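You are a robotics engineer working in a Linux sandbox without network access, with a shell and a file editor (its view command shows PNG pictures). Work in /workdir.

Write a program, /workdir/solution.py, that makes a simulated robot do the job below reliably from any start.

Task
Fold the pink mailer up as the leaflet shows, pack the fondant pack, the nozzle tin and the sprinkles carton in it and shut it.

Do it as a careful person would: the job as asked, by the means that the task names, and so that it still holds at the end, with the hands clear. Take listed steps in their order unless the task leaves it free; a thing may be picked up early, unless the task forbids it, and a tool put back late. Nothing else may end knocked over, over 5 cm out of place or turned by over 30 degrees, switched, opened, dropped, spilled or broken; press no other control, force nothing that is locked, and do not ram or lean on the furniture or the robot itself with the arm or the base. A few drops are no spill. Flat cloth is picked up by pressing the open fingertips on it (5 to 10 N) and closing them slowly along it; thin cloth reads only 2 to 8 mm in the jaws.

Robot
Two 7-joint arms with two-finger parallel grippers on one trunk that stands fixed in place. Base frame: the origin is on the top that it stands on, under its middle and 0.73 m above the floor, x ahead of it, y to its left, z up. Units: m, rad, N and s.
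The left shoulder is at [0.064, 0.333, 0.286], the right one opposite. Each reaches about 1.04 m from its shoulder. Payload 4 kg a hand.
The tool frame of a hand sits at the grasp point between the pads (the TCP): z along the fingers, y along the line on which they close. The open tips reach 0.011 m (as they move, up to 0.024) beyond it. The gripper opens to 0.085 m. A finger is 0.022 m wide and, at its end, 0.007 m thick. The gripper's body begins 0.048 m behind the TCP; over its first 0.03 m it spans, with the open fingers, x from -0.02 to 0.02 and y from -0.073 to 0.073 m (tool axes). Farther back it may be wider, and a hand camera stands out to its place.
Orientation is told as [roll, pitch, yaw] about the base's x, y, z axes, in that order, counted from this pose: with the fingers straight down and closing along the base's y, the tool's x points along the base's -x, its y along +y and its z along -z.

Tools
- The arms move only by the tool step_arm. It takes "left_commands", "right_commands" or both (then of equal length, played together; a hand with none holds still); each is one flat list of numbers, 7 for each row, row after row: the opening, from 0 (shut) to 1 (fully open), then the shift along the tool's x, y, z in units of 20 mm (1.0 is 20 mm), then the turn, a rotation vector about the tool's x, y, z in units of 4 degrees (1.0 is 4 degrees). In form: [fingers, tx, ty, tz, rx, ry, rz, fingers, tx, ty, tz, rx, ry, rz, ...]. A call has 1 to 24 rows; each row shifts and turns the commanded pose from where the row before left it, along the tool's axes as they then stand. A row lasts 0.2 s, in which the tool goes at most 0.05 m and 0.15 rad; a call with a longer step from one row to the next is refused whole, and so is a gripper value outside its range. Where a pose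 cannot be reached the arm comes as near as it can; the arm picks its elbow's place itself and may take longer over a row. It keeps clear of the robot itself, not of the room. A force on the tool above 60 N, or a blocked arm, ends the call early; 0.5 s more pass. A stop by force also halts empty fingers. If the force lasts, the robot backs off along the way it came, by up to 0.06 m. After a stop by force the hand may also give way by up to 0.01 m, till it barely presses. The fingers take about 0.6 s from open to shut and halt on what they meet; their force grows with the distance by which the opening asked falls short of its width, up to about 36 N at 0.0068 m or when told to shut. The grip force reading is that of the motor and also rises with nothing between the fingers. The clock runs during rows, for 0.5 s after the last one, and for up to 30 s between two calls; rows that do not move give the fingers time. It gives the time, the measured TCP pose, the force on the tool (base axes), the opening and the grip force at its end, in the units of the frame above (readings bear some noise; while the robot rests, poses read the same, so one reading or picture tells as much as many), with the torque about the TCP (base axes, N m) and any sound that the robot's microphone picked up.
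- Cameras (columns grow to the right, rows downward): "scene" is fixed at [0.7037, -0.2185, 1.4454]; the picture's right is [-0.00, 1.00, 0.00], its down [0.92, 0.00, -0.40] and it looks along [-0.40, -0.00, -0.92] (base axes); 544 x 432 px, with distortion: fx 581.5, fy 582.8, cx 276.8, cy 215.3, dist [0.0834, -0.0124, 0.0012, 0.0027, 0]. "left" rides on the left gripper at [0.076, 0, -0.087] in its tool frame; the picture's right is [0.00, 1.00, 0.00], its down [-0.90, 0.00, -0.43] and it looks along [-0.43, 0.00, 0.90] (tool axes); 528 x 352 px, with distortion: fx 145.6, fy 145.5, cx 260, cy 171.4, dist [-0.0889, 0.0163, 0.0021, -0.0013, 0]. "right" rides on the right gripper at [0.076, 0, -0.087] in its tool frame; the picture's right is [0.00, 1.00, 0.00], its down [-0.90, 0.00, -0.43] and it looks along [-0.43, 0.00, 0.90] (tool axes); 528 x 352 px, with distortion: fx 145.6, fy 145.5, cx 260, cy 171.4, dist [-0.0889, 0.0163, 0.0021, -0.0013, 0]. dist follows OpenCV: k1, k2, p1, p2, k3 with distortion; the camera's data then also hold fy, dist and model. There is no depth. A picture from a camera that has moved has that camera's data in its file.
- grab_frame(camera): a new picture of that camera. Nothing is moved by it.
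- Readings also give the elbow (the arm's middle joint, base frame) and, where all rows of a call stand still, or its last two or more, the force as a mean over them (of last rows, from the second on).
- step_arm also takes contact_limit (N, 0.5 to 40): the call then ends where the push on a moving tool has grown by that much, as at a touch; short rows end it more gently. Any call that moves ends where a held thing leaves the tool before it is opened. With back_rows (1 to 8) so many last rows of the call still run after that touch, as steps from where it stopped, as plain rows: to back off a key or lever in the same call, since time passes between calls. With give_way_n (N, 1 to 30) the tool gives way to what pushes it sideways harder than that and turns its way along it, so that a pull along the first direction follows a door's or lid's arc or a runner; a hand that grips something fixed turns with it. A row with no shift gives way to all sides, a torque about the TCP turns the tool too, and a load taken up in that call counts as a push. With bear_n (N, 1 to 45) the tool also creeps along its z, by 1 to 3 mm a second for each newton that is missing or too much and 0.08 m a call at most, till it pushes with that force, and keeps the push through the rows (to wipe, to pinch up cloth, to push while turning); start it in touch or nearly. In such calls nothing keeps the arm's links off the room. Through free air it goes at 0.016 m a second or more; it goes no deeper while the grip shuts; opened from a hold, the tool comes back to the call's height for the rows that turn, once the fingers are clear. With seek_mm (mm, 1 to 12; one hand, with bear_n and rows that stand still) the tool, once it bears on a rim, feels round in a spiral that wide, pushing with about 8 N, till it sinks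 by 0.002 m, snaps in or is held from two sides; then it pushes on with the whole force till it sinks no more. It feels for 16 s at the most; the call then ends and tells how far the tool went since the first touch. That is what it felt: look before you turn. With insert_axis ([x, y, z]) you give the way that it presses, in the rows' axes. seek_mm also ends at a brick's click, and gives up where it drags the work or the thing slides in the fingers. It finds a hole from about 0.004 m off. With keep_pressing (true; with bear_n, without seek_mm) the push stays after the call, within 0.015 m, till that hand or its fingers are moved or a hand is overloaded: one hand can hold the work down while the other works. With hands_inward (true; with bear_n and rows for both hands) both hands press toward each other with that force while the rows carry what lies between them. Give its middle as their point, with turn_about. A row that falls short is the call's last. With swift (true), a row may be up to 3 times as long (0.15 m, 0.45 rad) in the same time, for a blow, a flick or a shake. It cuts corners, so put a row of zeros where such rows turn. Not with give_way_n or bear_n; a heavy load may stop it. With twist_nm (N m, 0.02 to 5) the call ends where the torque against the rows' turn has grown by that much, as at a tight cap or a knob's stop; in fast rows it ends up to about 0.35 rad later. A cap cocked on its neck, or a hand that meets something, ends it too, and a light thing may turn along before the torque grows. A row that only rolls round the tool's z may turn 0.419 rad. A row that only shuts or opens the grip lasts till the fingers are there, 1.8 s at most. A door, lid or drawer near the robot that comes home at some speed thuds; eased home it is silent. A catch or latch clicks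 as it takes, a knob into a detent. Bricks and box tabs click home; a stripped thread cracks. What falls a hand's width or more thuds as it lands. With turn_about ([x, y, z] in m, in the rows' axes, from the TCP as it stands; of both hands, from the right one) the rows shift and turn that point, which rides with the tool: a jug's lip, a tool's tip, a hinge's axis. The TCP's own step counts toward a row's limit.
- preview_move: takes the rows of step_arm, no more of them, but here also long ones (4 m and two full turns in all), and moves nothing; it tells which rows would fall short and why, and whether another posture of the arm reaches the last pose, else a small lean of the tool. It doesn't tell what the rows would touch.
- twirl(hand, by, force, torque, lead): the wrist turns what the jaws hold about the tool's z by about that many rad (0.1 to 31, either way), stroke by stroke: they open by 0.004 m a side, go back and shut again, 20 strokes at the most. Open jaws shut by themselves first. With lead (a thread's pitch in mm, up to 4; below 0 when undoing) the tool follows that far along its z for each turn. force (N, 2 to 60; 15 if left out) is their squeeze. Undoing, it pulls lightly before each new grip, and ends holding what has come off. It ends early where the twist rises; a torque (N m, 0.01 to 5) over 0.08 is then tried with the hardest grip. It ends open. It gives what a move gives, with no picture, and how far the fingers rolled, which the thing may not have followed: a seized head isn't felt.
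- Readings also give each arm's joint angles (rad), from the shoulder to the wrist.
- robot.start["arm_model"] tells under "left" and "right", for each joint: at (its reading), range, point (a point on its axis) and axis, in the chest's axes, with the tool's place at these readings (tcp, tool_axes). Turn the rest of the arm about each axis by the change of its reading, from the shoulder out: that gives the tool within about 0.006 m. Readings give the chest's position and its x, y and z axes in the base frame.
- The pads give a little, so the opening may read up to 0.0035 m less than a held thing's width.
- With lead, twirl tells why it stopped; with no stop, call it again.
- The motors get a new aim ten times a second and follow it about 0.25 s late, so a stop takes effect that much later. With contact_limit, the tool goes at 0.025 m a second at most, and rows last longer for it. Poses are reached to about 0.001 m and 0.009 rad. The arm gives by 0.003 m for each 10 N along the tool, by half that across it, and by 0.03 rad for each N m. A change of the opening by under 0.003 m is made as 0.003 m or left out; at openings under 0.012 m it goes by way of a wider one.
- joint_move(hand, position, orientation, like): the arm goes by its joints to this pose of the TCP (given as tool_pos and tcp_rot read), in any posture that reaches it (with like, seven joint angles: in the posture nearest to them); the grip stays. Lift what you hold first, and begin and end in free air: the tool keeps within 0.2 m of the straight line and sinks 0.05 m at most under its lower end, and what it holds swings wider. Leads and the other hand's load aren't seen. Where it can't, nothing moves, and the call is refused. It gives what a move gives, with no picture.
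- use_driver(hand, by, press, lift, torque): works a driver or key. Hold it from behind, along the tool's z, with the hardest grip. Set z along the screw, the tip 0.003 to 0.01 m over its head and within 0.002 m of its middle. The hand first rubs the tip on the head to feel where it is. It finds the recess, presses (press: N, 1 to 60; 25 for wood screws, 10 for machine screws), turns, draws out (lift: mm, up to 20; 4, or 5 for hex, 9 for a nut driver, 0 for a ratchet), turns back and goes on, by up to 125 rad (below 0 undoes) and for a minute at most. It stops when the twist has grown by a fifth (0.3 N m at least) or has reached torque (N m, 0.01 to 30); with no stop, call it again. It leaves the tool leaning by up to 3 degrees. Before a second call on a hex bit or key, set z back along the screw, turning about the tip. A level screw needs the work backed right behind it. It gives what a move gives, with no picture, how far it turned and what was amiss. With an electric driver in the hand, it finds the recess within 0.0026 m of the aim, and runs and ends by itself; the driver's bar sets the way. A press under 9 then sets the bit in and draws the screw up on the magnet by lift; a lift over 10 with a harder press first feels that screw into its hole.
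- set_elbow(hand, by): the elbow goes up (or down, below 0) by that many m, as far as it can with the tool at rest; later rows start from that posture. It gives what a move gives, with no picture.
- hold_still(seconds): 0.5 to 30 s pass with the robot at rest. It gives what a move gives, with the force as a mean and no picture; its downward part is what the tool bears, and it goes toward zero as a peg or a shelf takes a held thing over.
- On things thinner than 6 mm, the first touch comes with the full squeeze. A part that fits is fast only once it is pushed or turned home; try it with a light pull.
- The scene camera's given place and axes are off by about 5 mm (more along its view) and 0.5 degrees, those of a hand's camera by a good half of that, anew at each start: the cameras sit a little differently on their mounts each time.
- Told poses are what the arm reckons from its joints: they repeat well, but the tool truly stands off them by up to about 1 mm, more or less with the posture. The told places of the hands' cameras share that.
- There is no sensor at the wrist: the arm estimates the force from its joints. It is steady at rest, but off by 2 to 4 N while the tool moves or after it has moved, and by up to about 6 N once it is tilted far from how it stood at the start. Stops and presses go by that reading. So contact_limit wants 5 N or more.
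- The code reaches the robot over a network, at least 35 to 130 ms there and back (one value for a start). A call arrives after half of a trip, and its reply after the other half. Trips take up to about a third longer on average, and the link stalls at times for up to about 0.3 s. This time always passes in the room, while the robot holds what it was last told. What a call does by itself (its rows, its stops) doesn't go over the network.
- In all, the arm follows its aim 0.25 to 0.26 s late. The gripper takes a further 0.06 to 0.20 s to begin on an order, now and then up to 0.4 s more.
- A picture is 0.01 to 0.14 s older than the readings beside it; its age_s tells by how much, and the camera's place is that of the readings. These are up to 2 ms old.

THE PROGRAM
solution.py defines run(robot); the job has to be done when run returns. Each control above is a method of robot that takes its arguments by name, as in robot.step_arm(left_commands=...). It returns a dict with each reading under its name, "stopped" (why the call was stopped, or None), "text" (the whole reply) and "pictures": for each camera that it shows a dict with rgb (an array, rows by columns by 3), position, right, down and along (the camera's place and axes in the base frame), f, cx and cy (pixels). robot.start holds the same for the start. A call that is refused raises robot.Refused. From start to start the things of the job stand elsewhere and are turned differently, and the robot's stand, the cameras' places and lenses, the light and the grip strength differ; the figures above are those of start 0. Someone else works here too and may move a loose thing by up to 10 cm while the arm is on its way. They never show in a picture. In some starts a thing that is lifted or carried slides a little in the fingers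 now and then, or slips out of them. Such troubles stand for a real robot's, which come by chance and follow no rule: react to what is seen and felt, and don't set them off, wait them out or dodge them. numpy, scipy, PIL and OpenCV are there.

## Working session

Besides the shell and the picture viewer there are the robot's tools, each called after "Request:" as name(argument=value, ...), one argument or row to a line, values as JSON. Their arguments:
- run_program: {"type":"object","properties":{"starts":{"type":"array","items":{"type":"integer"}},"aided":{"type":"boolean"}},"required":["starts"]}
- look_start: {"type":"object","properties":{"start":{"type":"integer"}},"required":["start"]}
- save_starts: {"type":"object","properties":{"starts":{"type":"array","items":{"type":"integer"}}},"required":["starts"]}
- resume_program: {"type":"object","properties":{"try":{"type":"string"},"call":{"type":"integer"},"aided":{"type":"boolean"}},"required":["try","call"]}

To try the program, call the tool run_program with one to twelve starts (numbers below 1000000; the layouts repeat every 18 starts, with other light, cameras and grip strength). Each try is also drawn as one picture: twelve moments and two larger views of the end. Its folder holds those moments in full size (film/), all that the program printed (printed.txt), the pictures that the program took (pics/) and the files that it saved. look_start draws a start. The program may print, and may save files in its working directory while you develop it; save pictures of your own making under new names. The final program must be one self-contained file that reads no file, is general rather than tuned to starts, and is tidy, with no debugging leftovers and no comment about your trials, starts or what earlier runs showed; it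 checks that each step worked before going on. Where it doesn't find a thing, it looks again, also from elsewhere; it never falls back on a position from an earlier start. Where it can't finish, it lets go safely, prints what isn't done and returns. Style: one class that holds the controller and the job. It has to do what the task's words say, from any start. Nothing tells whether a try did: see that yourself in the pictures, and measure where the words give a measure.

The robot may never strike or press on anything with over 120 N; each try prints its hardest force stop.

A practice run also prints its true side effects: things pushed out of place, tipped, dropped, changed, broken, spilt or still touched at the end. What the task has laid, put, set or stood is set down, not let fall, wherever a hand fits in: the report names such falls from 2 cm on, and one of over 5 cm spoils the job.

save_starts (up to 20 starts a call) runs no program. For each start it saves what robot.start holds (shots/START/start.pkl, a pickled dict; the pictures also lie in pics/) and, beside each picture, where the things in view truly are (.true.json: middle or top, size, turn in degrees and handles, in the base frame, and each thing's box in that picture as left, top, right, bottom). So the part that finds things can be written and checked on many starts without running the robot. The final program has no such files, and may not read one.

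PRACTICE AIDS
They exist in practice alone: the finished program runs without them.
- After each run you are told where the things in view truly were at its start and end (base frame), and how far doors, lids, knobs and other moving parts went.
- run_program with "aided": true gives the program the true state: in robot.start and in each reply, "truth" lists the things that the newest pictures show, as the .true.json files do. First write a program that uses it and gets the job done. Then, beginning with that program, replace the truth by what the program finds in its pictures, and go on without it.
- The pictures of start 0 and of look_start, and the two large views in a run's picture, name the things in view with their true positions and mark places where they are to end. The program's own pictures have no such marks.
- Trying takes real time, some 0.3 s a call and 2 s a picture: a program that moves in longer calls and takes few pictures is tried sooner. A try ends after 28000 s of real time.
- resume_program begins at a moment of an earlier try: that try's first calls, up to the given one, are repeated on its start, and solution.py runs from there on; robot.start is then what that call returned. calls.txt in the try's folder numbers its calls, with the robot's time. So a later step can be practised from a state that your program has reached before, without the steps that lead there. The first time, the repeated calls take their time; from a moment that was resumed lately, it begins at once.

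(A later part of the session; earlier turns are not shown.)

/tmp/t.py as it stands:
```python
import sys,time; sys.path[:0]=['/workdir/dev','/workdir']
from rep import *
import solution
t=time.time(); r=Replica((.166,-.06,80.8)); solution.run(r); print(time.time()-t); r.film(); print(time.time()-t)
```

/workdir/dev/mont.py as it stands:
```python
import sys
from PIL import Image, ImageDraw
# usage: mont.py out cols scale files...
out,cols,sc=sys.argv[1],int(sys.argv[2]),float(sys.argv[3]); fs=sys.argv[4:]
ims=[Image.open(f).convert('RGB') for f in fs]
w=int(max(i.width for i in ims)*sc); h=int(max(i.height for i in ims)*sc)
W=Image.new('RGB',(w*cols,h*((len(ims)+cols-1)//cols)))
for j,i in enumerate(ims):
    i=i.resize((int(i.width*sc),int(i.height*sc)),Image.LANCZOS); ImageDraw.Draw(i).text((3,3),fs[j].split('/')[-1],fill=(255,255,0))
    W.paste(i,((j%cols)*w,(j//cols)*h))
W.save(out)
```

```bash
cd /workdir; cat dev/rep.py; cat dev/t.py dev/t2.py; ls runs; for r in runs/*; do echo $r $(ls $r/pics 2>/dev/null | wc -l); done | tail -40
```

```text
"""Offline replica with the robot's API (truth only)."""
import numpy as np, mujoco, cv2, pickle
from scipy.spatial.transform import Rotation as Rot
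R0 = np.diag([-1., 1., -1.])
def prism(pts, o):
    return ' '.join(f'{(x-o[0])/1000} {(y-o[1])/1000} {z}' for x, y in pts for z in (-.0015, .0015))
def rect(u0, u1, v0, v1): return [(u0, v0), (u1, v0), (u1, v1), (u0, v1)]
PARTS = [('front wall', None, (0, -56.5), (-1, 0, 0), 200, rect(-100, 100, -114, -57.5)), ('back wall', None, (0, 56.5), (1, 0, 0), 200, rect(-100, 100, 57.5, 114.3)),
         ('lid', 'back wall', (0, 114.3), (1, 0, 0), 184, rect(-92, 92, 114.3, 224)), ('tuck flap', 'lid', (0, 224), (1, 0, 0), 180, [(-90, 224), (90, 224), (90, 255), (75, 275), (-75, 275), (-90, 255)])]
for s, n in ((1, 'right'), (-1, 'left')):
    m = lambda P, k=1: [(s * u, k * v) for u, v in P]
    ear = [(100, 59.5), (150, 60), (150, 96), (126, 110), (100, 113)]
    PARTS += [(n + ' front ear', 'front wall', (s * 100, -86), (0, -s, 0), 54, m(ear, -1)), (n + ' back ear', 'back wall', (s * 100, 86), (0, -s, 0), 54, m(ear)),
              (n + ' outer wall', None, (s * 103, 0), (0, -s, 0), 113, m(rect(103, 161.3, -57, 57))), (n + ' wall top', n + ' outer wall', (s * 161.3, 0), (0, -s, 0), 108, m(rect(161.3, 168.2, -54, 54))),
              (n + ' inner wall', n + ' wall top', (s * 168.2, 0), (0, -s, 0), 108, m([(168.2, -54), (223, -51), (223, 51), (168.2, 54)])),
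              (n + ' lid wing', 'lid', (s * 92, 168), (0, -s, 0), 103, m([(92, 116), (105, 119), (118, 130), (131, 146), (139, 165), (139, 199), (92, 218)]))]
ITEMS = {'fondant pack': (.075, .042, .024, '.5 .3 .7 1'), 'nozzle tin': (.07, .04, .022, '.2 .7 .7 1'), 'sprinkles carton': (.072, .038, .025, '.9 .8 .1 1')}
def build(mu, muf, kind):
    assets = ''
    def body(parent, po):
        nonlocal assets; x = ''
        for n, p, o, ax, L, pts in PARTS:
            if p != parent: continue
            P = np.array(pts)
            if len(pts) == 4 and len(set(P[:, 1])) == 2:
                c = (P.mean(0) - o) / 1000; h = np.ptp(P, axis=0) / 2000; g = f'type="box" pos="{c[0]} {c[1]} 0" size="{h[0]} {h[1]} .0015"'
            else: assets += f'<mesh name="{n}" vertex="{prism(pts, o)}"/>'; g = f'type="mesh" mesh="{n}"'
            x += f'<body gravcomp=".9" name="{n}" pos="{(o[0]-po[0])/1000} {(o[1]-po[1])/1000} 0"><joint name="{n}" axis="{ax[0]} {ax[1]} 0" stiffness="{1.27*L/1000*(2.9 if 'top' in n else 1)}" range="-.09 3.3" limited="true" solreflimit=".004 1" frictionloss="{.05*L/1000}" damping="{(.25 if n in ("back wall", "lid") else .04)*L/1000}" armature="{1e-4*L/1000}"/><geom class="card" name="{n}" {g}/>{body(n, o)}</body>'
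        return x
    card = body(None, (0, 0)); hands = act = eq = ex = ''
    for h in ('left', 'right'):
        k = 2 if h == 'left' else 4; G = f'contype="{k}" conaffinity="{7-k}" friction="{muf} .004" rgba=".3 .3 .3 1" density="300"'
        f = ''
        for s in (1, -1):
            f += f'''<body pos="0 {s*.0132} -.0775" gravcomp="1"><joint name="{h}a{s}" axis="{s} 0 0" damping=".5" armature=".005"/><geom name="{h} link{s}" type="box" pos="0 {s*.0185} .022" size=".0195 .004 .028" euler="{-s*.699} 0 0" {G}/>
              <body pos="0 {s*.037} .044" gravcomp="1"><joint name="{h}b{s}" axis="{s} 0 0" armature=".002"/><geom name="{h} pad{s}" type="box" pos="0 {s*(.0462-.0502)} .02575" size=".011 .0036 .01875" {G} condim="4" solref=".004 1"/>
              <geom name="{h} follower{s}" type="box" pos="0 {s*.0095} -.002" size=".0135 .0125 .007" euler="{-s*.3} 0 0" {G}/>
              <body pos="0 {s*.018} -.0065" gravcomp="1"><joint name="{h}c{s}" axis="{s} 0 0" armature=".001"/><geom name="{h} coupler{s}" type="box" pos="0 {-s*.003} -.0236" size=".011 .0055 .029" euler="{-s*.128} 0 0" {G}/></body></body></body>'''
            eq += f'<joint joint1="{h}b{s}" joint2="{h}a{s}" polycoef="0 -1 0 0 0" solref=".004 1" solimp=".99 .999 .001"/><joint joint1="{h}c{s}" joint2="{h}a{s}" polycoef="0 1.02 0 0 0" solref=".004 1"/>'
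        eq += f'<joint joint1="{h}a-1" joint2="{h}a1" solref=".004 1" solimp=".99 .999 .001"/>'
        J = ''.join(f'<joint name="{h}{i}" type="{"slide" if i<3 else "hinge"}" axis="{" ".join("1" if j==i%3 else "0" for j in range(3))}" damping="{(2000,2000,3300,33,33,33)[i]*.1}" armature="{1 if i<3 else .02}"/>' for i in range(6))
        act += ''.join(f'<position joint="{h}{i}" kp="{(2000,2000,3300,33,33,33)[i]}"/>' for i in range(6)) + f'<position joint="{h}a1" kp="33" forcerange="-4 4"/>'
        hands += f'''<body name="{h}" gravcomp="1">{J}<body name="{h}tool" euler="0 3.14159265 0" gravcomp="1">
          <geom name="{h} palm" type="box" pos="0 0 -.074" size=".0195 .036 .026" {G}/><geom name="{h} body" type="cylinder" pos="0 0 -.16" size=".039 .06" {G}/>
          <geom name="{h} wrist" type="capsule" pos="0 0 -.27" size=".05 .045" {G}/><geom name="{h} box" type="box" pos="-.042 0 -.102" size=".012 .02 .018" {G}/>
          <geom name="{h} camera" type="box" pos=".08 0 -.099" size=".016 .017 .014" euler="0 -.44 0" {G}/><geom name="{h} stalk" type="box" pos=".05 0 -.112" size=".02 .006 .008" {G}/>
          <geom name="{h} module" type="box" pos=".06 0 -.157" size=".025 .046 .018" {G}/>{f}</body></body>'''
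    items = ''.join(f'<body name="{n}" pos="{i*.1} -.6 .02"><freejoint name="{n}"/><geom name="{n}" type="box" size="{a/2} {b/2} {c/2}" mass=".06" rgba="{col}" friction="{mu}" conaffinity="7"/></body>' for i, (n, (a, b, c, col)) in enumerate(ITEMS.items()))
    x0, x1 = (-.35, .36) if kind == 'A' else (-.06, .655)
    room = '<geom name="sill" type="box" pos=".57 0 .383" size=".103 1 .028" conaffinity="6" contype="0" rgba=".9 .9 .9 0"/>' if kind == 'B' else ''
    return f'''<mujoco><compiler angle="radian"/><option timestep=".002" integrator="implicitfast" cone="elliptic" impratio="10" noslip_iterations="4"><flag multiccd="enable"/></option>
    <default><geom solref=".004 1" solimp=".95 .99 .001"/><default class="card"><geom density="1700" friction="{mu}" rgba=".9 .55 .65 1" conaffinity="7"/></default></default><asset>{assets}</asset>
    <worldbody><geom name="table" type="box" pos="{(x0+x1)/2} 0 -.015" size="{(x1-x0)/2} .8 .015" friction="{mu}" rgba=".8 .8 .8 1" conaffinity="7"/>{room}
    <geom name="lbase" type="cylinder" pos=".06 .33 .17" size=".05 .17" contype="0" conaffinity="6" rgba="1 1 1 1"/><geom name="rbase" type="cylinder" pos=".06 -.33 .17" size=".05 .17" contype="0" conaffinity="6" rgba="1 1 1 1"/>
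    <geom name="foot" type="cylinder" pos=".02 0 .04" size=".047 .035" contype="0" conaffinity="6"/><geom name="bracket" type="box" pos=".03 0 .1" size=".06 .025 .02" contype="0" conaffinity="6"/><geom name="post" type="cylinder" pos=".02 0 .3" size=".025 .2" contype="0" conaffinity="6"/>
    <body name="floor" gravcomp=".9"><freejoint name="floor"/><geom class="card" name="floor" type="box" size=".103 .0565 .0015"/>{card}</body>{items}{hands}</worldbody><equality>{eq}</equality><actuator>{act}</actuator></mujoco>'''
def link(gap): return .699 - np.arcsin((gap / 2 - .0056) / .0575)
class Replica:
    class Refused(Exception): pass
    def __init__(s, pose=(.3, 0, 90), mu=.35, muf=.6, kind='A', items=None, err=(0, 0, 0), k=1.):
        s.m = m = mujoco.MjModel.from_xml_string(build(mu, muf, kind)); s.d = d = mujoco.MjData(m); s.kind = kind; s.err = np.array(err, float)
        q = lambda a: Rot.from_euler('z', a, degrees=True).as_quat()[[3, 0, 1, 2]]
        d.joint('floor').qpos[:] = [pose[0], pose[1], .0015, *q(pose[2])]
        for n, p in (items or {}).items(): d.joint(n).qpos[:] = [p[0], p[1], ITEMS[n][2] / 2, *q(p[2])]
        s.J = np.array([m.joint(p[0]).id for p in PARTS]); s.Q = m.jnt_qposadr[s.J]; s.names = [p[0] for p in PARTS]; m.jnt_stiffness[s.J] *= k
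        s.cmd = {}; s.gap = {}; s.latched = set(); s.seen = {}; s.frames = []; s.views = [(-60, 25, .55), (180, 10, .55)]; s.top = {}; s.warn = set()
        for h, y in (('left', .3), ('right', -.3)):
            s.cmd[h] = (np.array([.4, y, .27]), Rot.from_euler('z', np.pi).as_matrix() @ R0); s.gap[h] = .085
        s.eul = {h: np.array([0, 0, np.pi * (1 if h == 'left' else -1)]) for h in s.cmd}; s.snapto('left'); s.snapto('right'); s.sim(.3); s.start = s.reply(truth=True)
    def save(s): return pickle.dumps(dict(q=s.d.qpos.copy(), v=s.d.qvel.copy(), c=s.d.ctrl.copy(), t=s.d.time, sp=s.m.qpos_spring.copy(), k=s.m.jnt_stiffness.copy(), o={k: getattr(s, k) for k in ('cmd', 'gap', 'latched', 'eul')}))
    def load(s, b):
        b = pickle.loads(b); s.d.qpos[:] = b['q']; s.d.qvel[:] = b['v']; s.d.ctrl[:] = b['c']; s.d.time = b['t']; s.m.qpos_spring[:] = b['sp']; s.m.jnt_stiffness[:] = b['k']; s.__dict__.update(b['o'])
        mujoco.mj_forward(s.m, s.d); s.start = s.reply(truth=True)
    def preset(s, **angles):
        for n, a in angles.items():
            i = s.Q[s.names.index(n)]; s.d.qpos[i] = s.m.qpos_spring[i] = np.radians(a)
    def target(s, h, p, R):
        e = Rot.from_matrix(R @ R0).as_euler('XYZ'); e[2] += np.round((s.eul[h][2] - e[2]) / 2 / np.pi) * 2 * np.pi; s.eul[h] = e
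        return np.r_[p, e]
    def snapto(s, h):
        t = s.target(h, *s.cmd[h]); o = 0 if h == 'left' else 7; s.d.ctrl[o:o + 6] = t
        for i in range(6): s.d.joint(f'{h}{i}').qpos[0] = t[i]
    def sim(s, T, goal=None):
        m, d = s.m, s.d; n = round(T / .02); c0 = d.ctrl.copy(); goal = c0 if goal is None else goal; gg = np.array([link(s.gap['left']), link(s.gap['right'])])
        for i in range(n):
            g = d.ctrl[[6, 13]]; d.ctrl[:] = c0 + (goal - c0) * (i + 1) / n; d.ctrl[[6, 13]] = g + np.clip(gg + .1 * (np.array([s.gap['left'], s.gap['right']]) == 0) - g, -.027, .027)
            mujoco.mj_step(m, d, 10)
            a = d.qpos[s.Q]; sp = m.qpos_spring[s.Q]; t = .627 * (a - .122) - .04; m.qpos_spring[s.Q] = sp + np.maximum(0, t - sp) * .02 / 1.2
            for nme, x in zip(s.names, a): s.top[nme] = max(s.top.get(nme, -9), x)
            for sd, k in (('left', -1), ('right', 1)):
                if sd not in s.latched:
                    b = d.body(sd + ' inner wall'); f = d.body('floor'); tip = f.xmat.reshape(3, 3).T @ (b.xpos + b.xmat.reshape(3, 3) @ [k * .0565, 0, 0] - f.xpos)
                    if abs(k * tip[0] - .0961) < .002 and tip[2] < .004:
                        s.latched.add(sd); s.sound.append('click')
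                        for p in (' outer wall', ' wall top', ' inner wall'): j = s.J[s.names.index(sd + p)]; m.jnt_stiffness[j] = 5; m.qpos_spring[m.jnt_qposadr[j]] = np.pi / 2
            if i % 2 == 1:
                f6 = np.zeros(6)
                for j in range(d.ncon):
                    g1, g2 = d.contact.geom[j]; k = (m.geom_contype[g1] | m.geom_contype[g2])
                    if k & 6:
                        mujoco.mj_contactForce(m, d, j, f6); key = tuple(sorted((m.geom(g1).name, m.geom(g2).name))); s.seen[key] = max(s.seen.get(key, 0), f6[0])
    sound = []
    def pose(s, h): b = s.d.body(h + 'tool'); return b.xpos.copy(), b.xmat.reshape(3, 3).copy()
    def force(s, h): o = 0 if h == 'left' else 7; return -s.d.actuator_force[o:o + 3] + 0
    def truth(s):
        d = s.d; f = d.body('floor'); R = f.xmat.reshape(3, 3); E = Rot.from_euler('z', s.err[2], degrees=True).as_matrix(); o = np.r_[s.err[:2] / 1000, 0]
        T = [dict(name='pink mailer', centre=list(np.round(f.xpos + o, 4).tolist()), yaw=round(float(np.degrees(np.arctan2(R[1, 0], R[0, 0])) + s.err[2]), 1), tilt=round(float(np.degrees(np.arccos(min(1, R[2, 2])))), 1))]
        T += [dict(name='pink mailer ' + n, now=round(float(np.degrees(d.qpos[q])), 1), axis=list(E @ d.joint(n).xaxis)) for n, q in zip(s.names, s.Q)]
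        for n in ITEMS: b = d.body(n); T.append(dict(name=n, centre=np.round(b.xpos, 4).tolist(), yaw=float(np.degrees(np.arctan2(b.xmat[3], b.xmat[0]))), tilt=float(np.degrees(np.arccos(min(1, b.xmat[8]))))))
        return T
    def reply(s, truth=False, stopped=None):
        r = dict(time=s.d.time, stopped=stopped, text='time' + ''.join('\n' + x for x in s.sound), pictures={}); s.sound = []
        for h in s.cmd:
            p, R = s.pose(h); r[h + '_tool_pos'] = list(p); r[h + '_tcp_rot'] = list(Rot.from_matrix(R @ R0).as_euler('xyz')); r[h + '_ft_force'] = list(s.force(h))
            r[h + '_joint angles'] = [0] * 6 + [s.q7(h)]
            r[h + '_opening'] = max(0., 2 * (.0056 + .0575 * np.sin(.699 - s.d.joint(h + 'a1').qpos[0])))
        if truth: r['truth'] = s.truth()
        return r
    def q7(s, h):
        p, R = s.cmd[h]; k = 1 if h == 'left' else -1; w = p - .309 * R[:, 2]
        return -k * (-s.eul[h][2] * -1 + s.q0[h] - np.arctan2(w[1] - k * .33, w[0] - .06))
    q0 = {'left': -np.pi, 'right': np.pi}
    def check(s, h):
        if abs(s.q7(h)) > 2.95: s.warn.add(h + ' q7 limit')
        p, R = s.cmd[h]; k = 1 if h == 'left' else -1; w = p - .309 * R[:, 2]; v = w - [.06, k * .33, .286]; D = np.linalg.norm(v)
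        if D < .252: s.warn.add(f'{h} wrist near shoulder {D:.2f} at {p.round(2)}'[:30])
        if w[0] > .4 and s.kind == 'B': s.warn.add(f'{h} wrist x')
    def step_arm(s, left_commands=None, right_commands=None, contact_limit=None, **kw):
        C = {h: np.array(c).reshape(-1, 7) for h, c in (('left', left_commands), ('right', right_commands)) if c is not None}
        f0 = {h: s.force(h) for h in C}
        for i in range(len(next(iter(C.values())))):
            goal = s.d.ctrl.copy(); T = .2
            for h, c in C.items():
                p, R = s.cmd[h]; r = c[i]
                if np.linalg.norm(r[1:4]) > 2.5001 or np.linalg.norm(r[4:]) * np.radians(4) > (.4191 if abs(r[4]) + abs(r[5]) < 1e-6 else .1501): raise s.Refused('row too long')
                if not r[1:].any() and abs(r[0] * .085 - s.gap[h]) > .001: T = .8
                s.cmd[h] = (p + R @ r[1:4] * .02, R @ Rot.from_rotvec(r[4:] * np.radians(4)).as_matrix()); s.gap[h] = r[0] * .085
                o = 0 if h == 'left' else 7; goal[o:o + 6] = s.target(h, *s.cmd[h]); s.check(h)
            s.sim(T, goal)
            if s.every and s.d.time - s.lastshot > s.every: s.shot()
        s.sim(.1 if s.quick else .5)
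        for h in s.cmd:
            if np.linalg.norm(s.force(h)) > 60: s.warn.add(h + ' over 60 N')
        return s.reply()
    every = 0; lastshot = -9; quick = False
    def hold_still(s, seconds): s.sim(seconds); return s.reply()
    def joint_move(s, hand, position, orientation, like=None):
        s.cmd[hand] = (np.array(position), Rot.from_euler('xyz', orientation).as_matrix() @ R0); s.snapto(hand); s.check(hand); s.sim(.5); return s.reply()
    def grab_frame(s, camera):
        print('      contacts:', ', '.join(f'{a}/{b} {f:.0f}' for (a, b), f in s.seen.items() if f > .2 and not ('pad' in a + b and ('table' in a + b or 'floor' in a + b))).replace('left', 'L').replace('right', 'R'), sorted(s.warn) or '')
        s.seen = {}; s.warn = set()
        if not s.every: s.shot()
        return dict(truth=s.truth(), pictures={camera: None}, stopped=None, text='')
    def shot(s):
        s.lastshot = s.d.time
        if s.views: s.frames.append((s.d.time, s.d.qpos.copy()))
    def render(s, az, el, size, at=(0, .02, .07), W=300, H=240):
        m, d = s.m, s.d; f = d.body('floor'); yaw = np.arctan2(f.xmat[3], f.xmat[0]); c = f.xpos * [1, 1, 0] + Rot.from_euler('z', yaw).apply(at)
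        a, e = np.radians(az) + yaw, np.radians(el); back = np.array([np.cos(a) * np.cos(e), np.sin(a) * np.cos(e), np.sin(e)]); rt = np.array([-np.sin(a), np.cos(a), 0]); up = np.cross(back, rt)
        X, Y = np.meshgrid((np.arange(W) - W / 2) / W * size, (H / 2 - np.arange(H)) / W * size); V = (X[..., None] * rt + Y[..., None] * up - 2 * back).reshape(-1, 3)
        ids = np.zeros(W * H, np.int32); dist = np.zeros(W * H); N = np.zeros(W * H * 3); al = m.geom_rgba[:, 3].copy()
        for n in ('lbase', 'rbase', 'post', 'foot', 'bracket'): m.geom(n).rgba[3] = 0
        mujoco.mj_multiRay(m, d, c + 2 * back, V.ravel(), None, 1, -1, ids, dist, N, W * H, 10); m.geom_rgba[:, 3] = al
        sh = .55 + .45 * np.abs(N.reshape(-1, 3) @ (back * .5 + up * .7 + rt * .5)); im = (m.geom_rgba[ids, 2::-1] * sh[:, None] * 255); im[ids < 0] = 255
        im = im.reshape(H, W, 3); I = ids.reshape(H, W); im[1:][I[1:] != I[:-1]] *= .5; im[:, 1:][I[:, 1:] != I[:, :-1]] *= .5
        return np.ascontiguousarray(im.clip(0, 255).astype(np.uint8))
    def film(s, fn='/workdir/v/r.png', cols=6, most=12, **kw):
        T = []; F = s.frames[-most:] if not s.every else [s.frames[i] for i in np.unique(np.linspace(0, len(s.frames) - 1, most).astype(int))]
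        q = s.d.qpos.copy()
        for t, qq in F:
            s.d.qpos[:] = qq; mujoco.mj_forward(s.m, s.d); T.append(np.vstack([s.render(*v, **kw) for v in s.views])); cv2.putText(T[-1], f'{t:.1f}', (3, 14), 0, .5, (0, 0, 255))
        s.d.qpos[:] = q
        while len(T) % cols and len(T) > cols: T.append(T[0] * 0)
        cv2.imwrite(fn, np.vstack([np.hstack(T[i:i + cols]) for i in range(0, len(T), cols)]))
import sys,time; sys.path[:0]=['/workdir/dev','/workdir']
from rep import *
import solution
kw=eval('dict('+(sys.argv[1] if len(sys.argv)>1 else '')+')'); f=kw.pop('film',{}); views=kw.pop('views',None); every=kw.pop('every',0)
r=Replica(**kw); r.every=every
if views: r.views=views
solution.run(r); r.film(**f)
import sys,time; sys.path[:0]=['/workdir/dev','/workdir']
from rep import *
import solution
kw=eval('dict('+(sys.argv[1] if len(sys.argv)>1 else '')+')'); f=kw.pop('film',{}); views=kw.pop('views',None); every=kw.pop('every',0)
r=Replica(**kw); r.every=every
A={'front wall':90,'back wall':87}
for s in ('left','right'): A.update({s+' front ear':90,s+' back ear':90,s+' outer wall':90,s+' wall top':80,s+' inner wall':100}); r.latched.add(s)
r.preset(**A)
for n in A: r.m.jnt_stiffness[r.m.joint(n).id]=3
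mujoco.mj_forward(r.m,r.d); r.sim(.5); r.start=r.reply(truth=True)
if views: r.views=views
solution.run(r); r.film(**f)
002_start6
003_start8
004_start8
005_start4
006_start4
007_start4
008_start4
009_start4
010_start4
011_start4
012_start4
013_start6
014_start6
015_start8
016_start8
017_start8
018_start8
019_start8
020_start8
021_start8
022_start8
023_start8
024_start8
025_start8
026_start8
027_start8
028_start8
029_start8
030_start8
031_start8
032_start8
033_start8
034_start8
035_start8
036_start8
037_start8
038_start8
039_start8
040_start8
041_start12
041_start6
041_start8
runs/004_start8 20
runs/005_start4 16
runs/006_start4 16
runs/007_start4 14
runs/008_start4 18
runs/009_start4 14
runs/010_start4 30
runs/011_start4 30
runs/012_start4 30
runs/013_start6 6
runs/014_start6 24
runs/015_start8 24
runs/016_start8 54
runs/017_start8 18
runs/018_start8 16
runs/019_start8 20
runs/020_start8 60
runs/021_start8 58
runs/022_start8 18
runs/023_start8 2
runs/024_start8 38
runs/025_start8 32
runs/026_start8 36
runs/027_start8 38
runs/028_start8 6
runs/029_start8 42
runs/030_start8 44
runs/031_start8 28
runs/032_start8 56
runs/033_start8 46
runs/034_start8 22
runs/035_start8 32
runs/036_start8 32
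runs/037_start8 34
runs/038_start8 32
runs/039_start8 48
runs/040_start8 44
runs/041_start12 14
runs/041_start6 14
runs/041_start8 14
```

```bash
cd /workdir; python3 dev/mont.py v/m.png 3 1 shots/{0,5,8,10,12,15}/pics/000_scene.png; python3 dev/mont.py v/m2.png 3 1 runs/041_start6/pics/*.png; ls runs/041_start6/pics; cat runs/041_start6/printed.txt | cut -c1-400; cat runs/041_start6/pics/*scene.json | head -50
```

```text
000_left.json
000_left.png
000_right.json
000_right.png
000_scene.json
000_scene.png
011_left.json
011_left.png
012_right.json
012_right.png
013_scene.json
013_scene.png
015_right.json
015_right.png
free {'stopped': None, 'text': 'every row is in reach', 'every row is in reach': ''} 0.16
post {'stopped': None, 'text': "left hand would fall short: row 6 (row 6: the arm would meet the robot's body; short by 0.023 m and 0.087 rad; no clear posture reaches the last pose from here; it does with the tool turned by [-0.262, 0.0, 0.0] rad about the base axes)", 'left hand would fall short': "row 6 (row 6: the arm would meet the robot's body; short by 0.023 m and 0.087 rad; no clear postur
bracket {'stopped': None, 'text': 'every row is in reach', 'every row is in reach': ''} 0.32
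base {'stopped': None, 'text': 'left hand would fall short: row 5, 6 (row 5: joint 4 at its end (1 is at the shoulder); short by 0.046 m and 0.262 rad; no clear posture reaches the last pose from here; it does with the tool turned by [-0.367, 0.367, 0.0] rad about the base axes)', 'left hand would fall short': 'row 5, 6 (row 5: joint 4 at its end (1 is at the shoulder); short by 0.046 m and 0.262 
cross {'stopped': None, 'text': 'right hand would fall short: row 3, 4, 5, 6 (row 3: the arm would meet the other arm; short by 0.069 m and 0.209 rad; no clear posture reaches the last pose from here)', 'right hand would fall short': 'row 3, 4, 5, 6 (row 3: the arm would meet the other arm; short by 0.069 m and 0.209 rad; no clear posture reaches the last pose from here)'} 0.38
{"position": [-0.0912, 0.0675, 1.0893], "right": [0.2405, -0.9706, 0.0], "down": [-0.9205, -0.2281, -0.3171], "along": [0.3078, 0.0763, -0.9484], "f": 492.7, "cx": 276.8, "cy": 215.3, "fy": 493.8, "dist": [0.0834, -0.0124, 0.0012, 0.0027, 0], "model": "radial", "age_s": 0.08}{"position": [-0.0912, 0.0675, 1.0893], "right": [0.2405, -0.9706, 0.0], "down": [-0.9205, -0.2281, -0.3171], "along": [0.3078, 0.0763, -0.9484], "f": 492.7, "cx": 276.8, "cy": 215.3, "fy": 493.8, "dist": [0.0834, -0.0124, 0.0012, 0.0027, 0], "model": "radial", "age_s": 0.099}
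```

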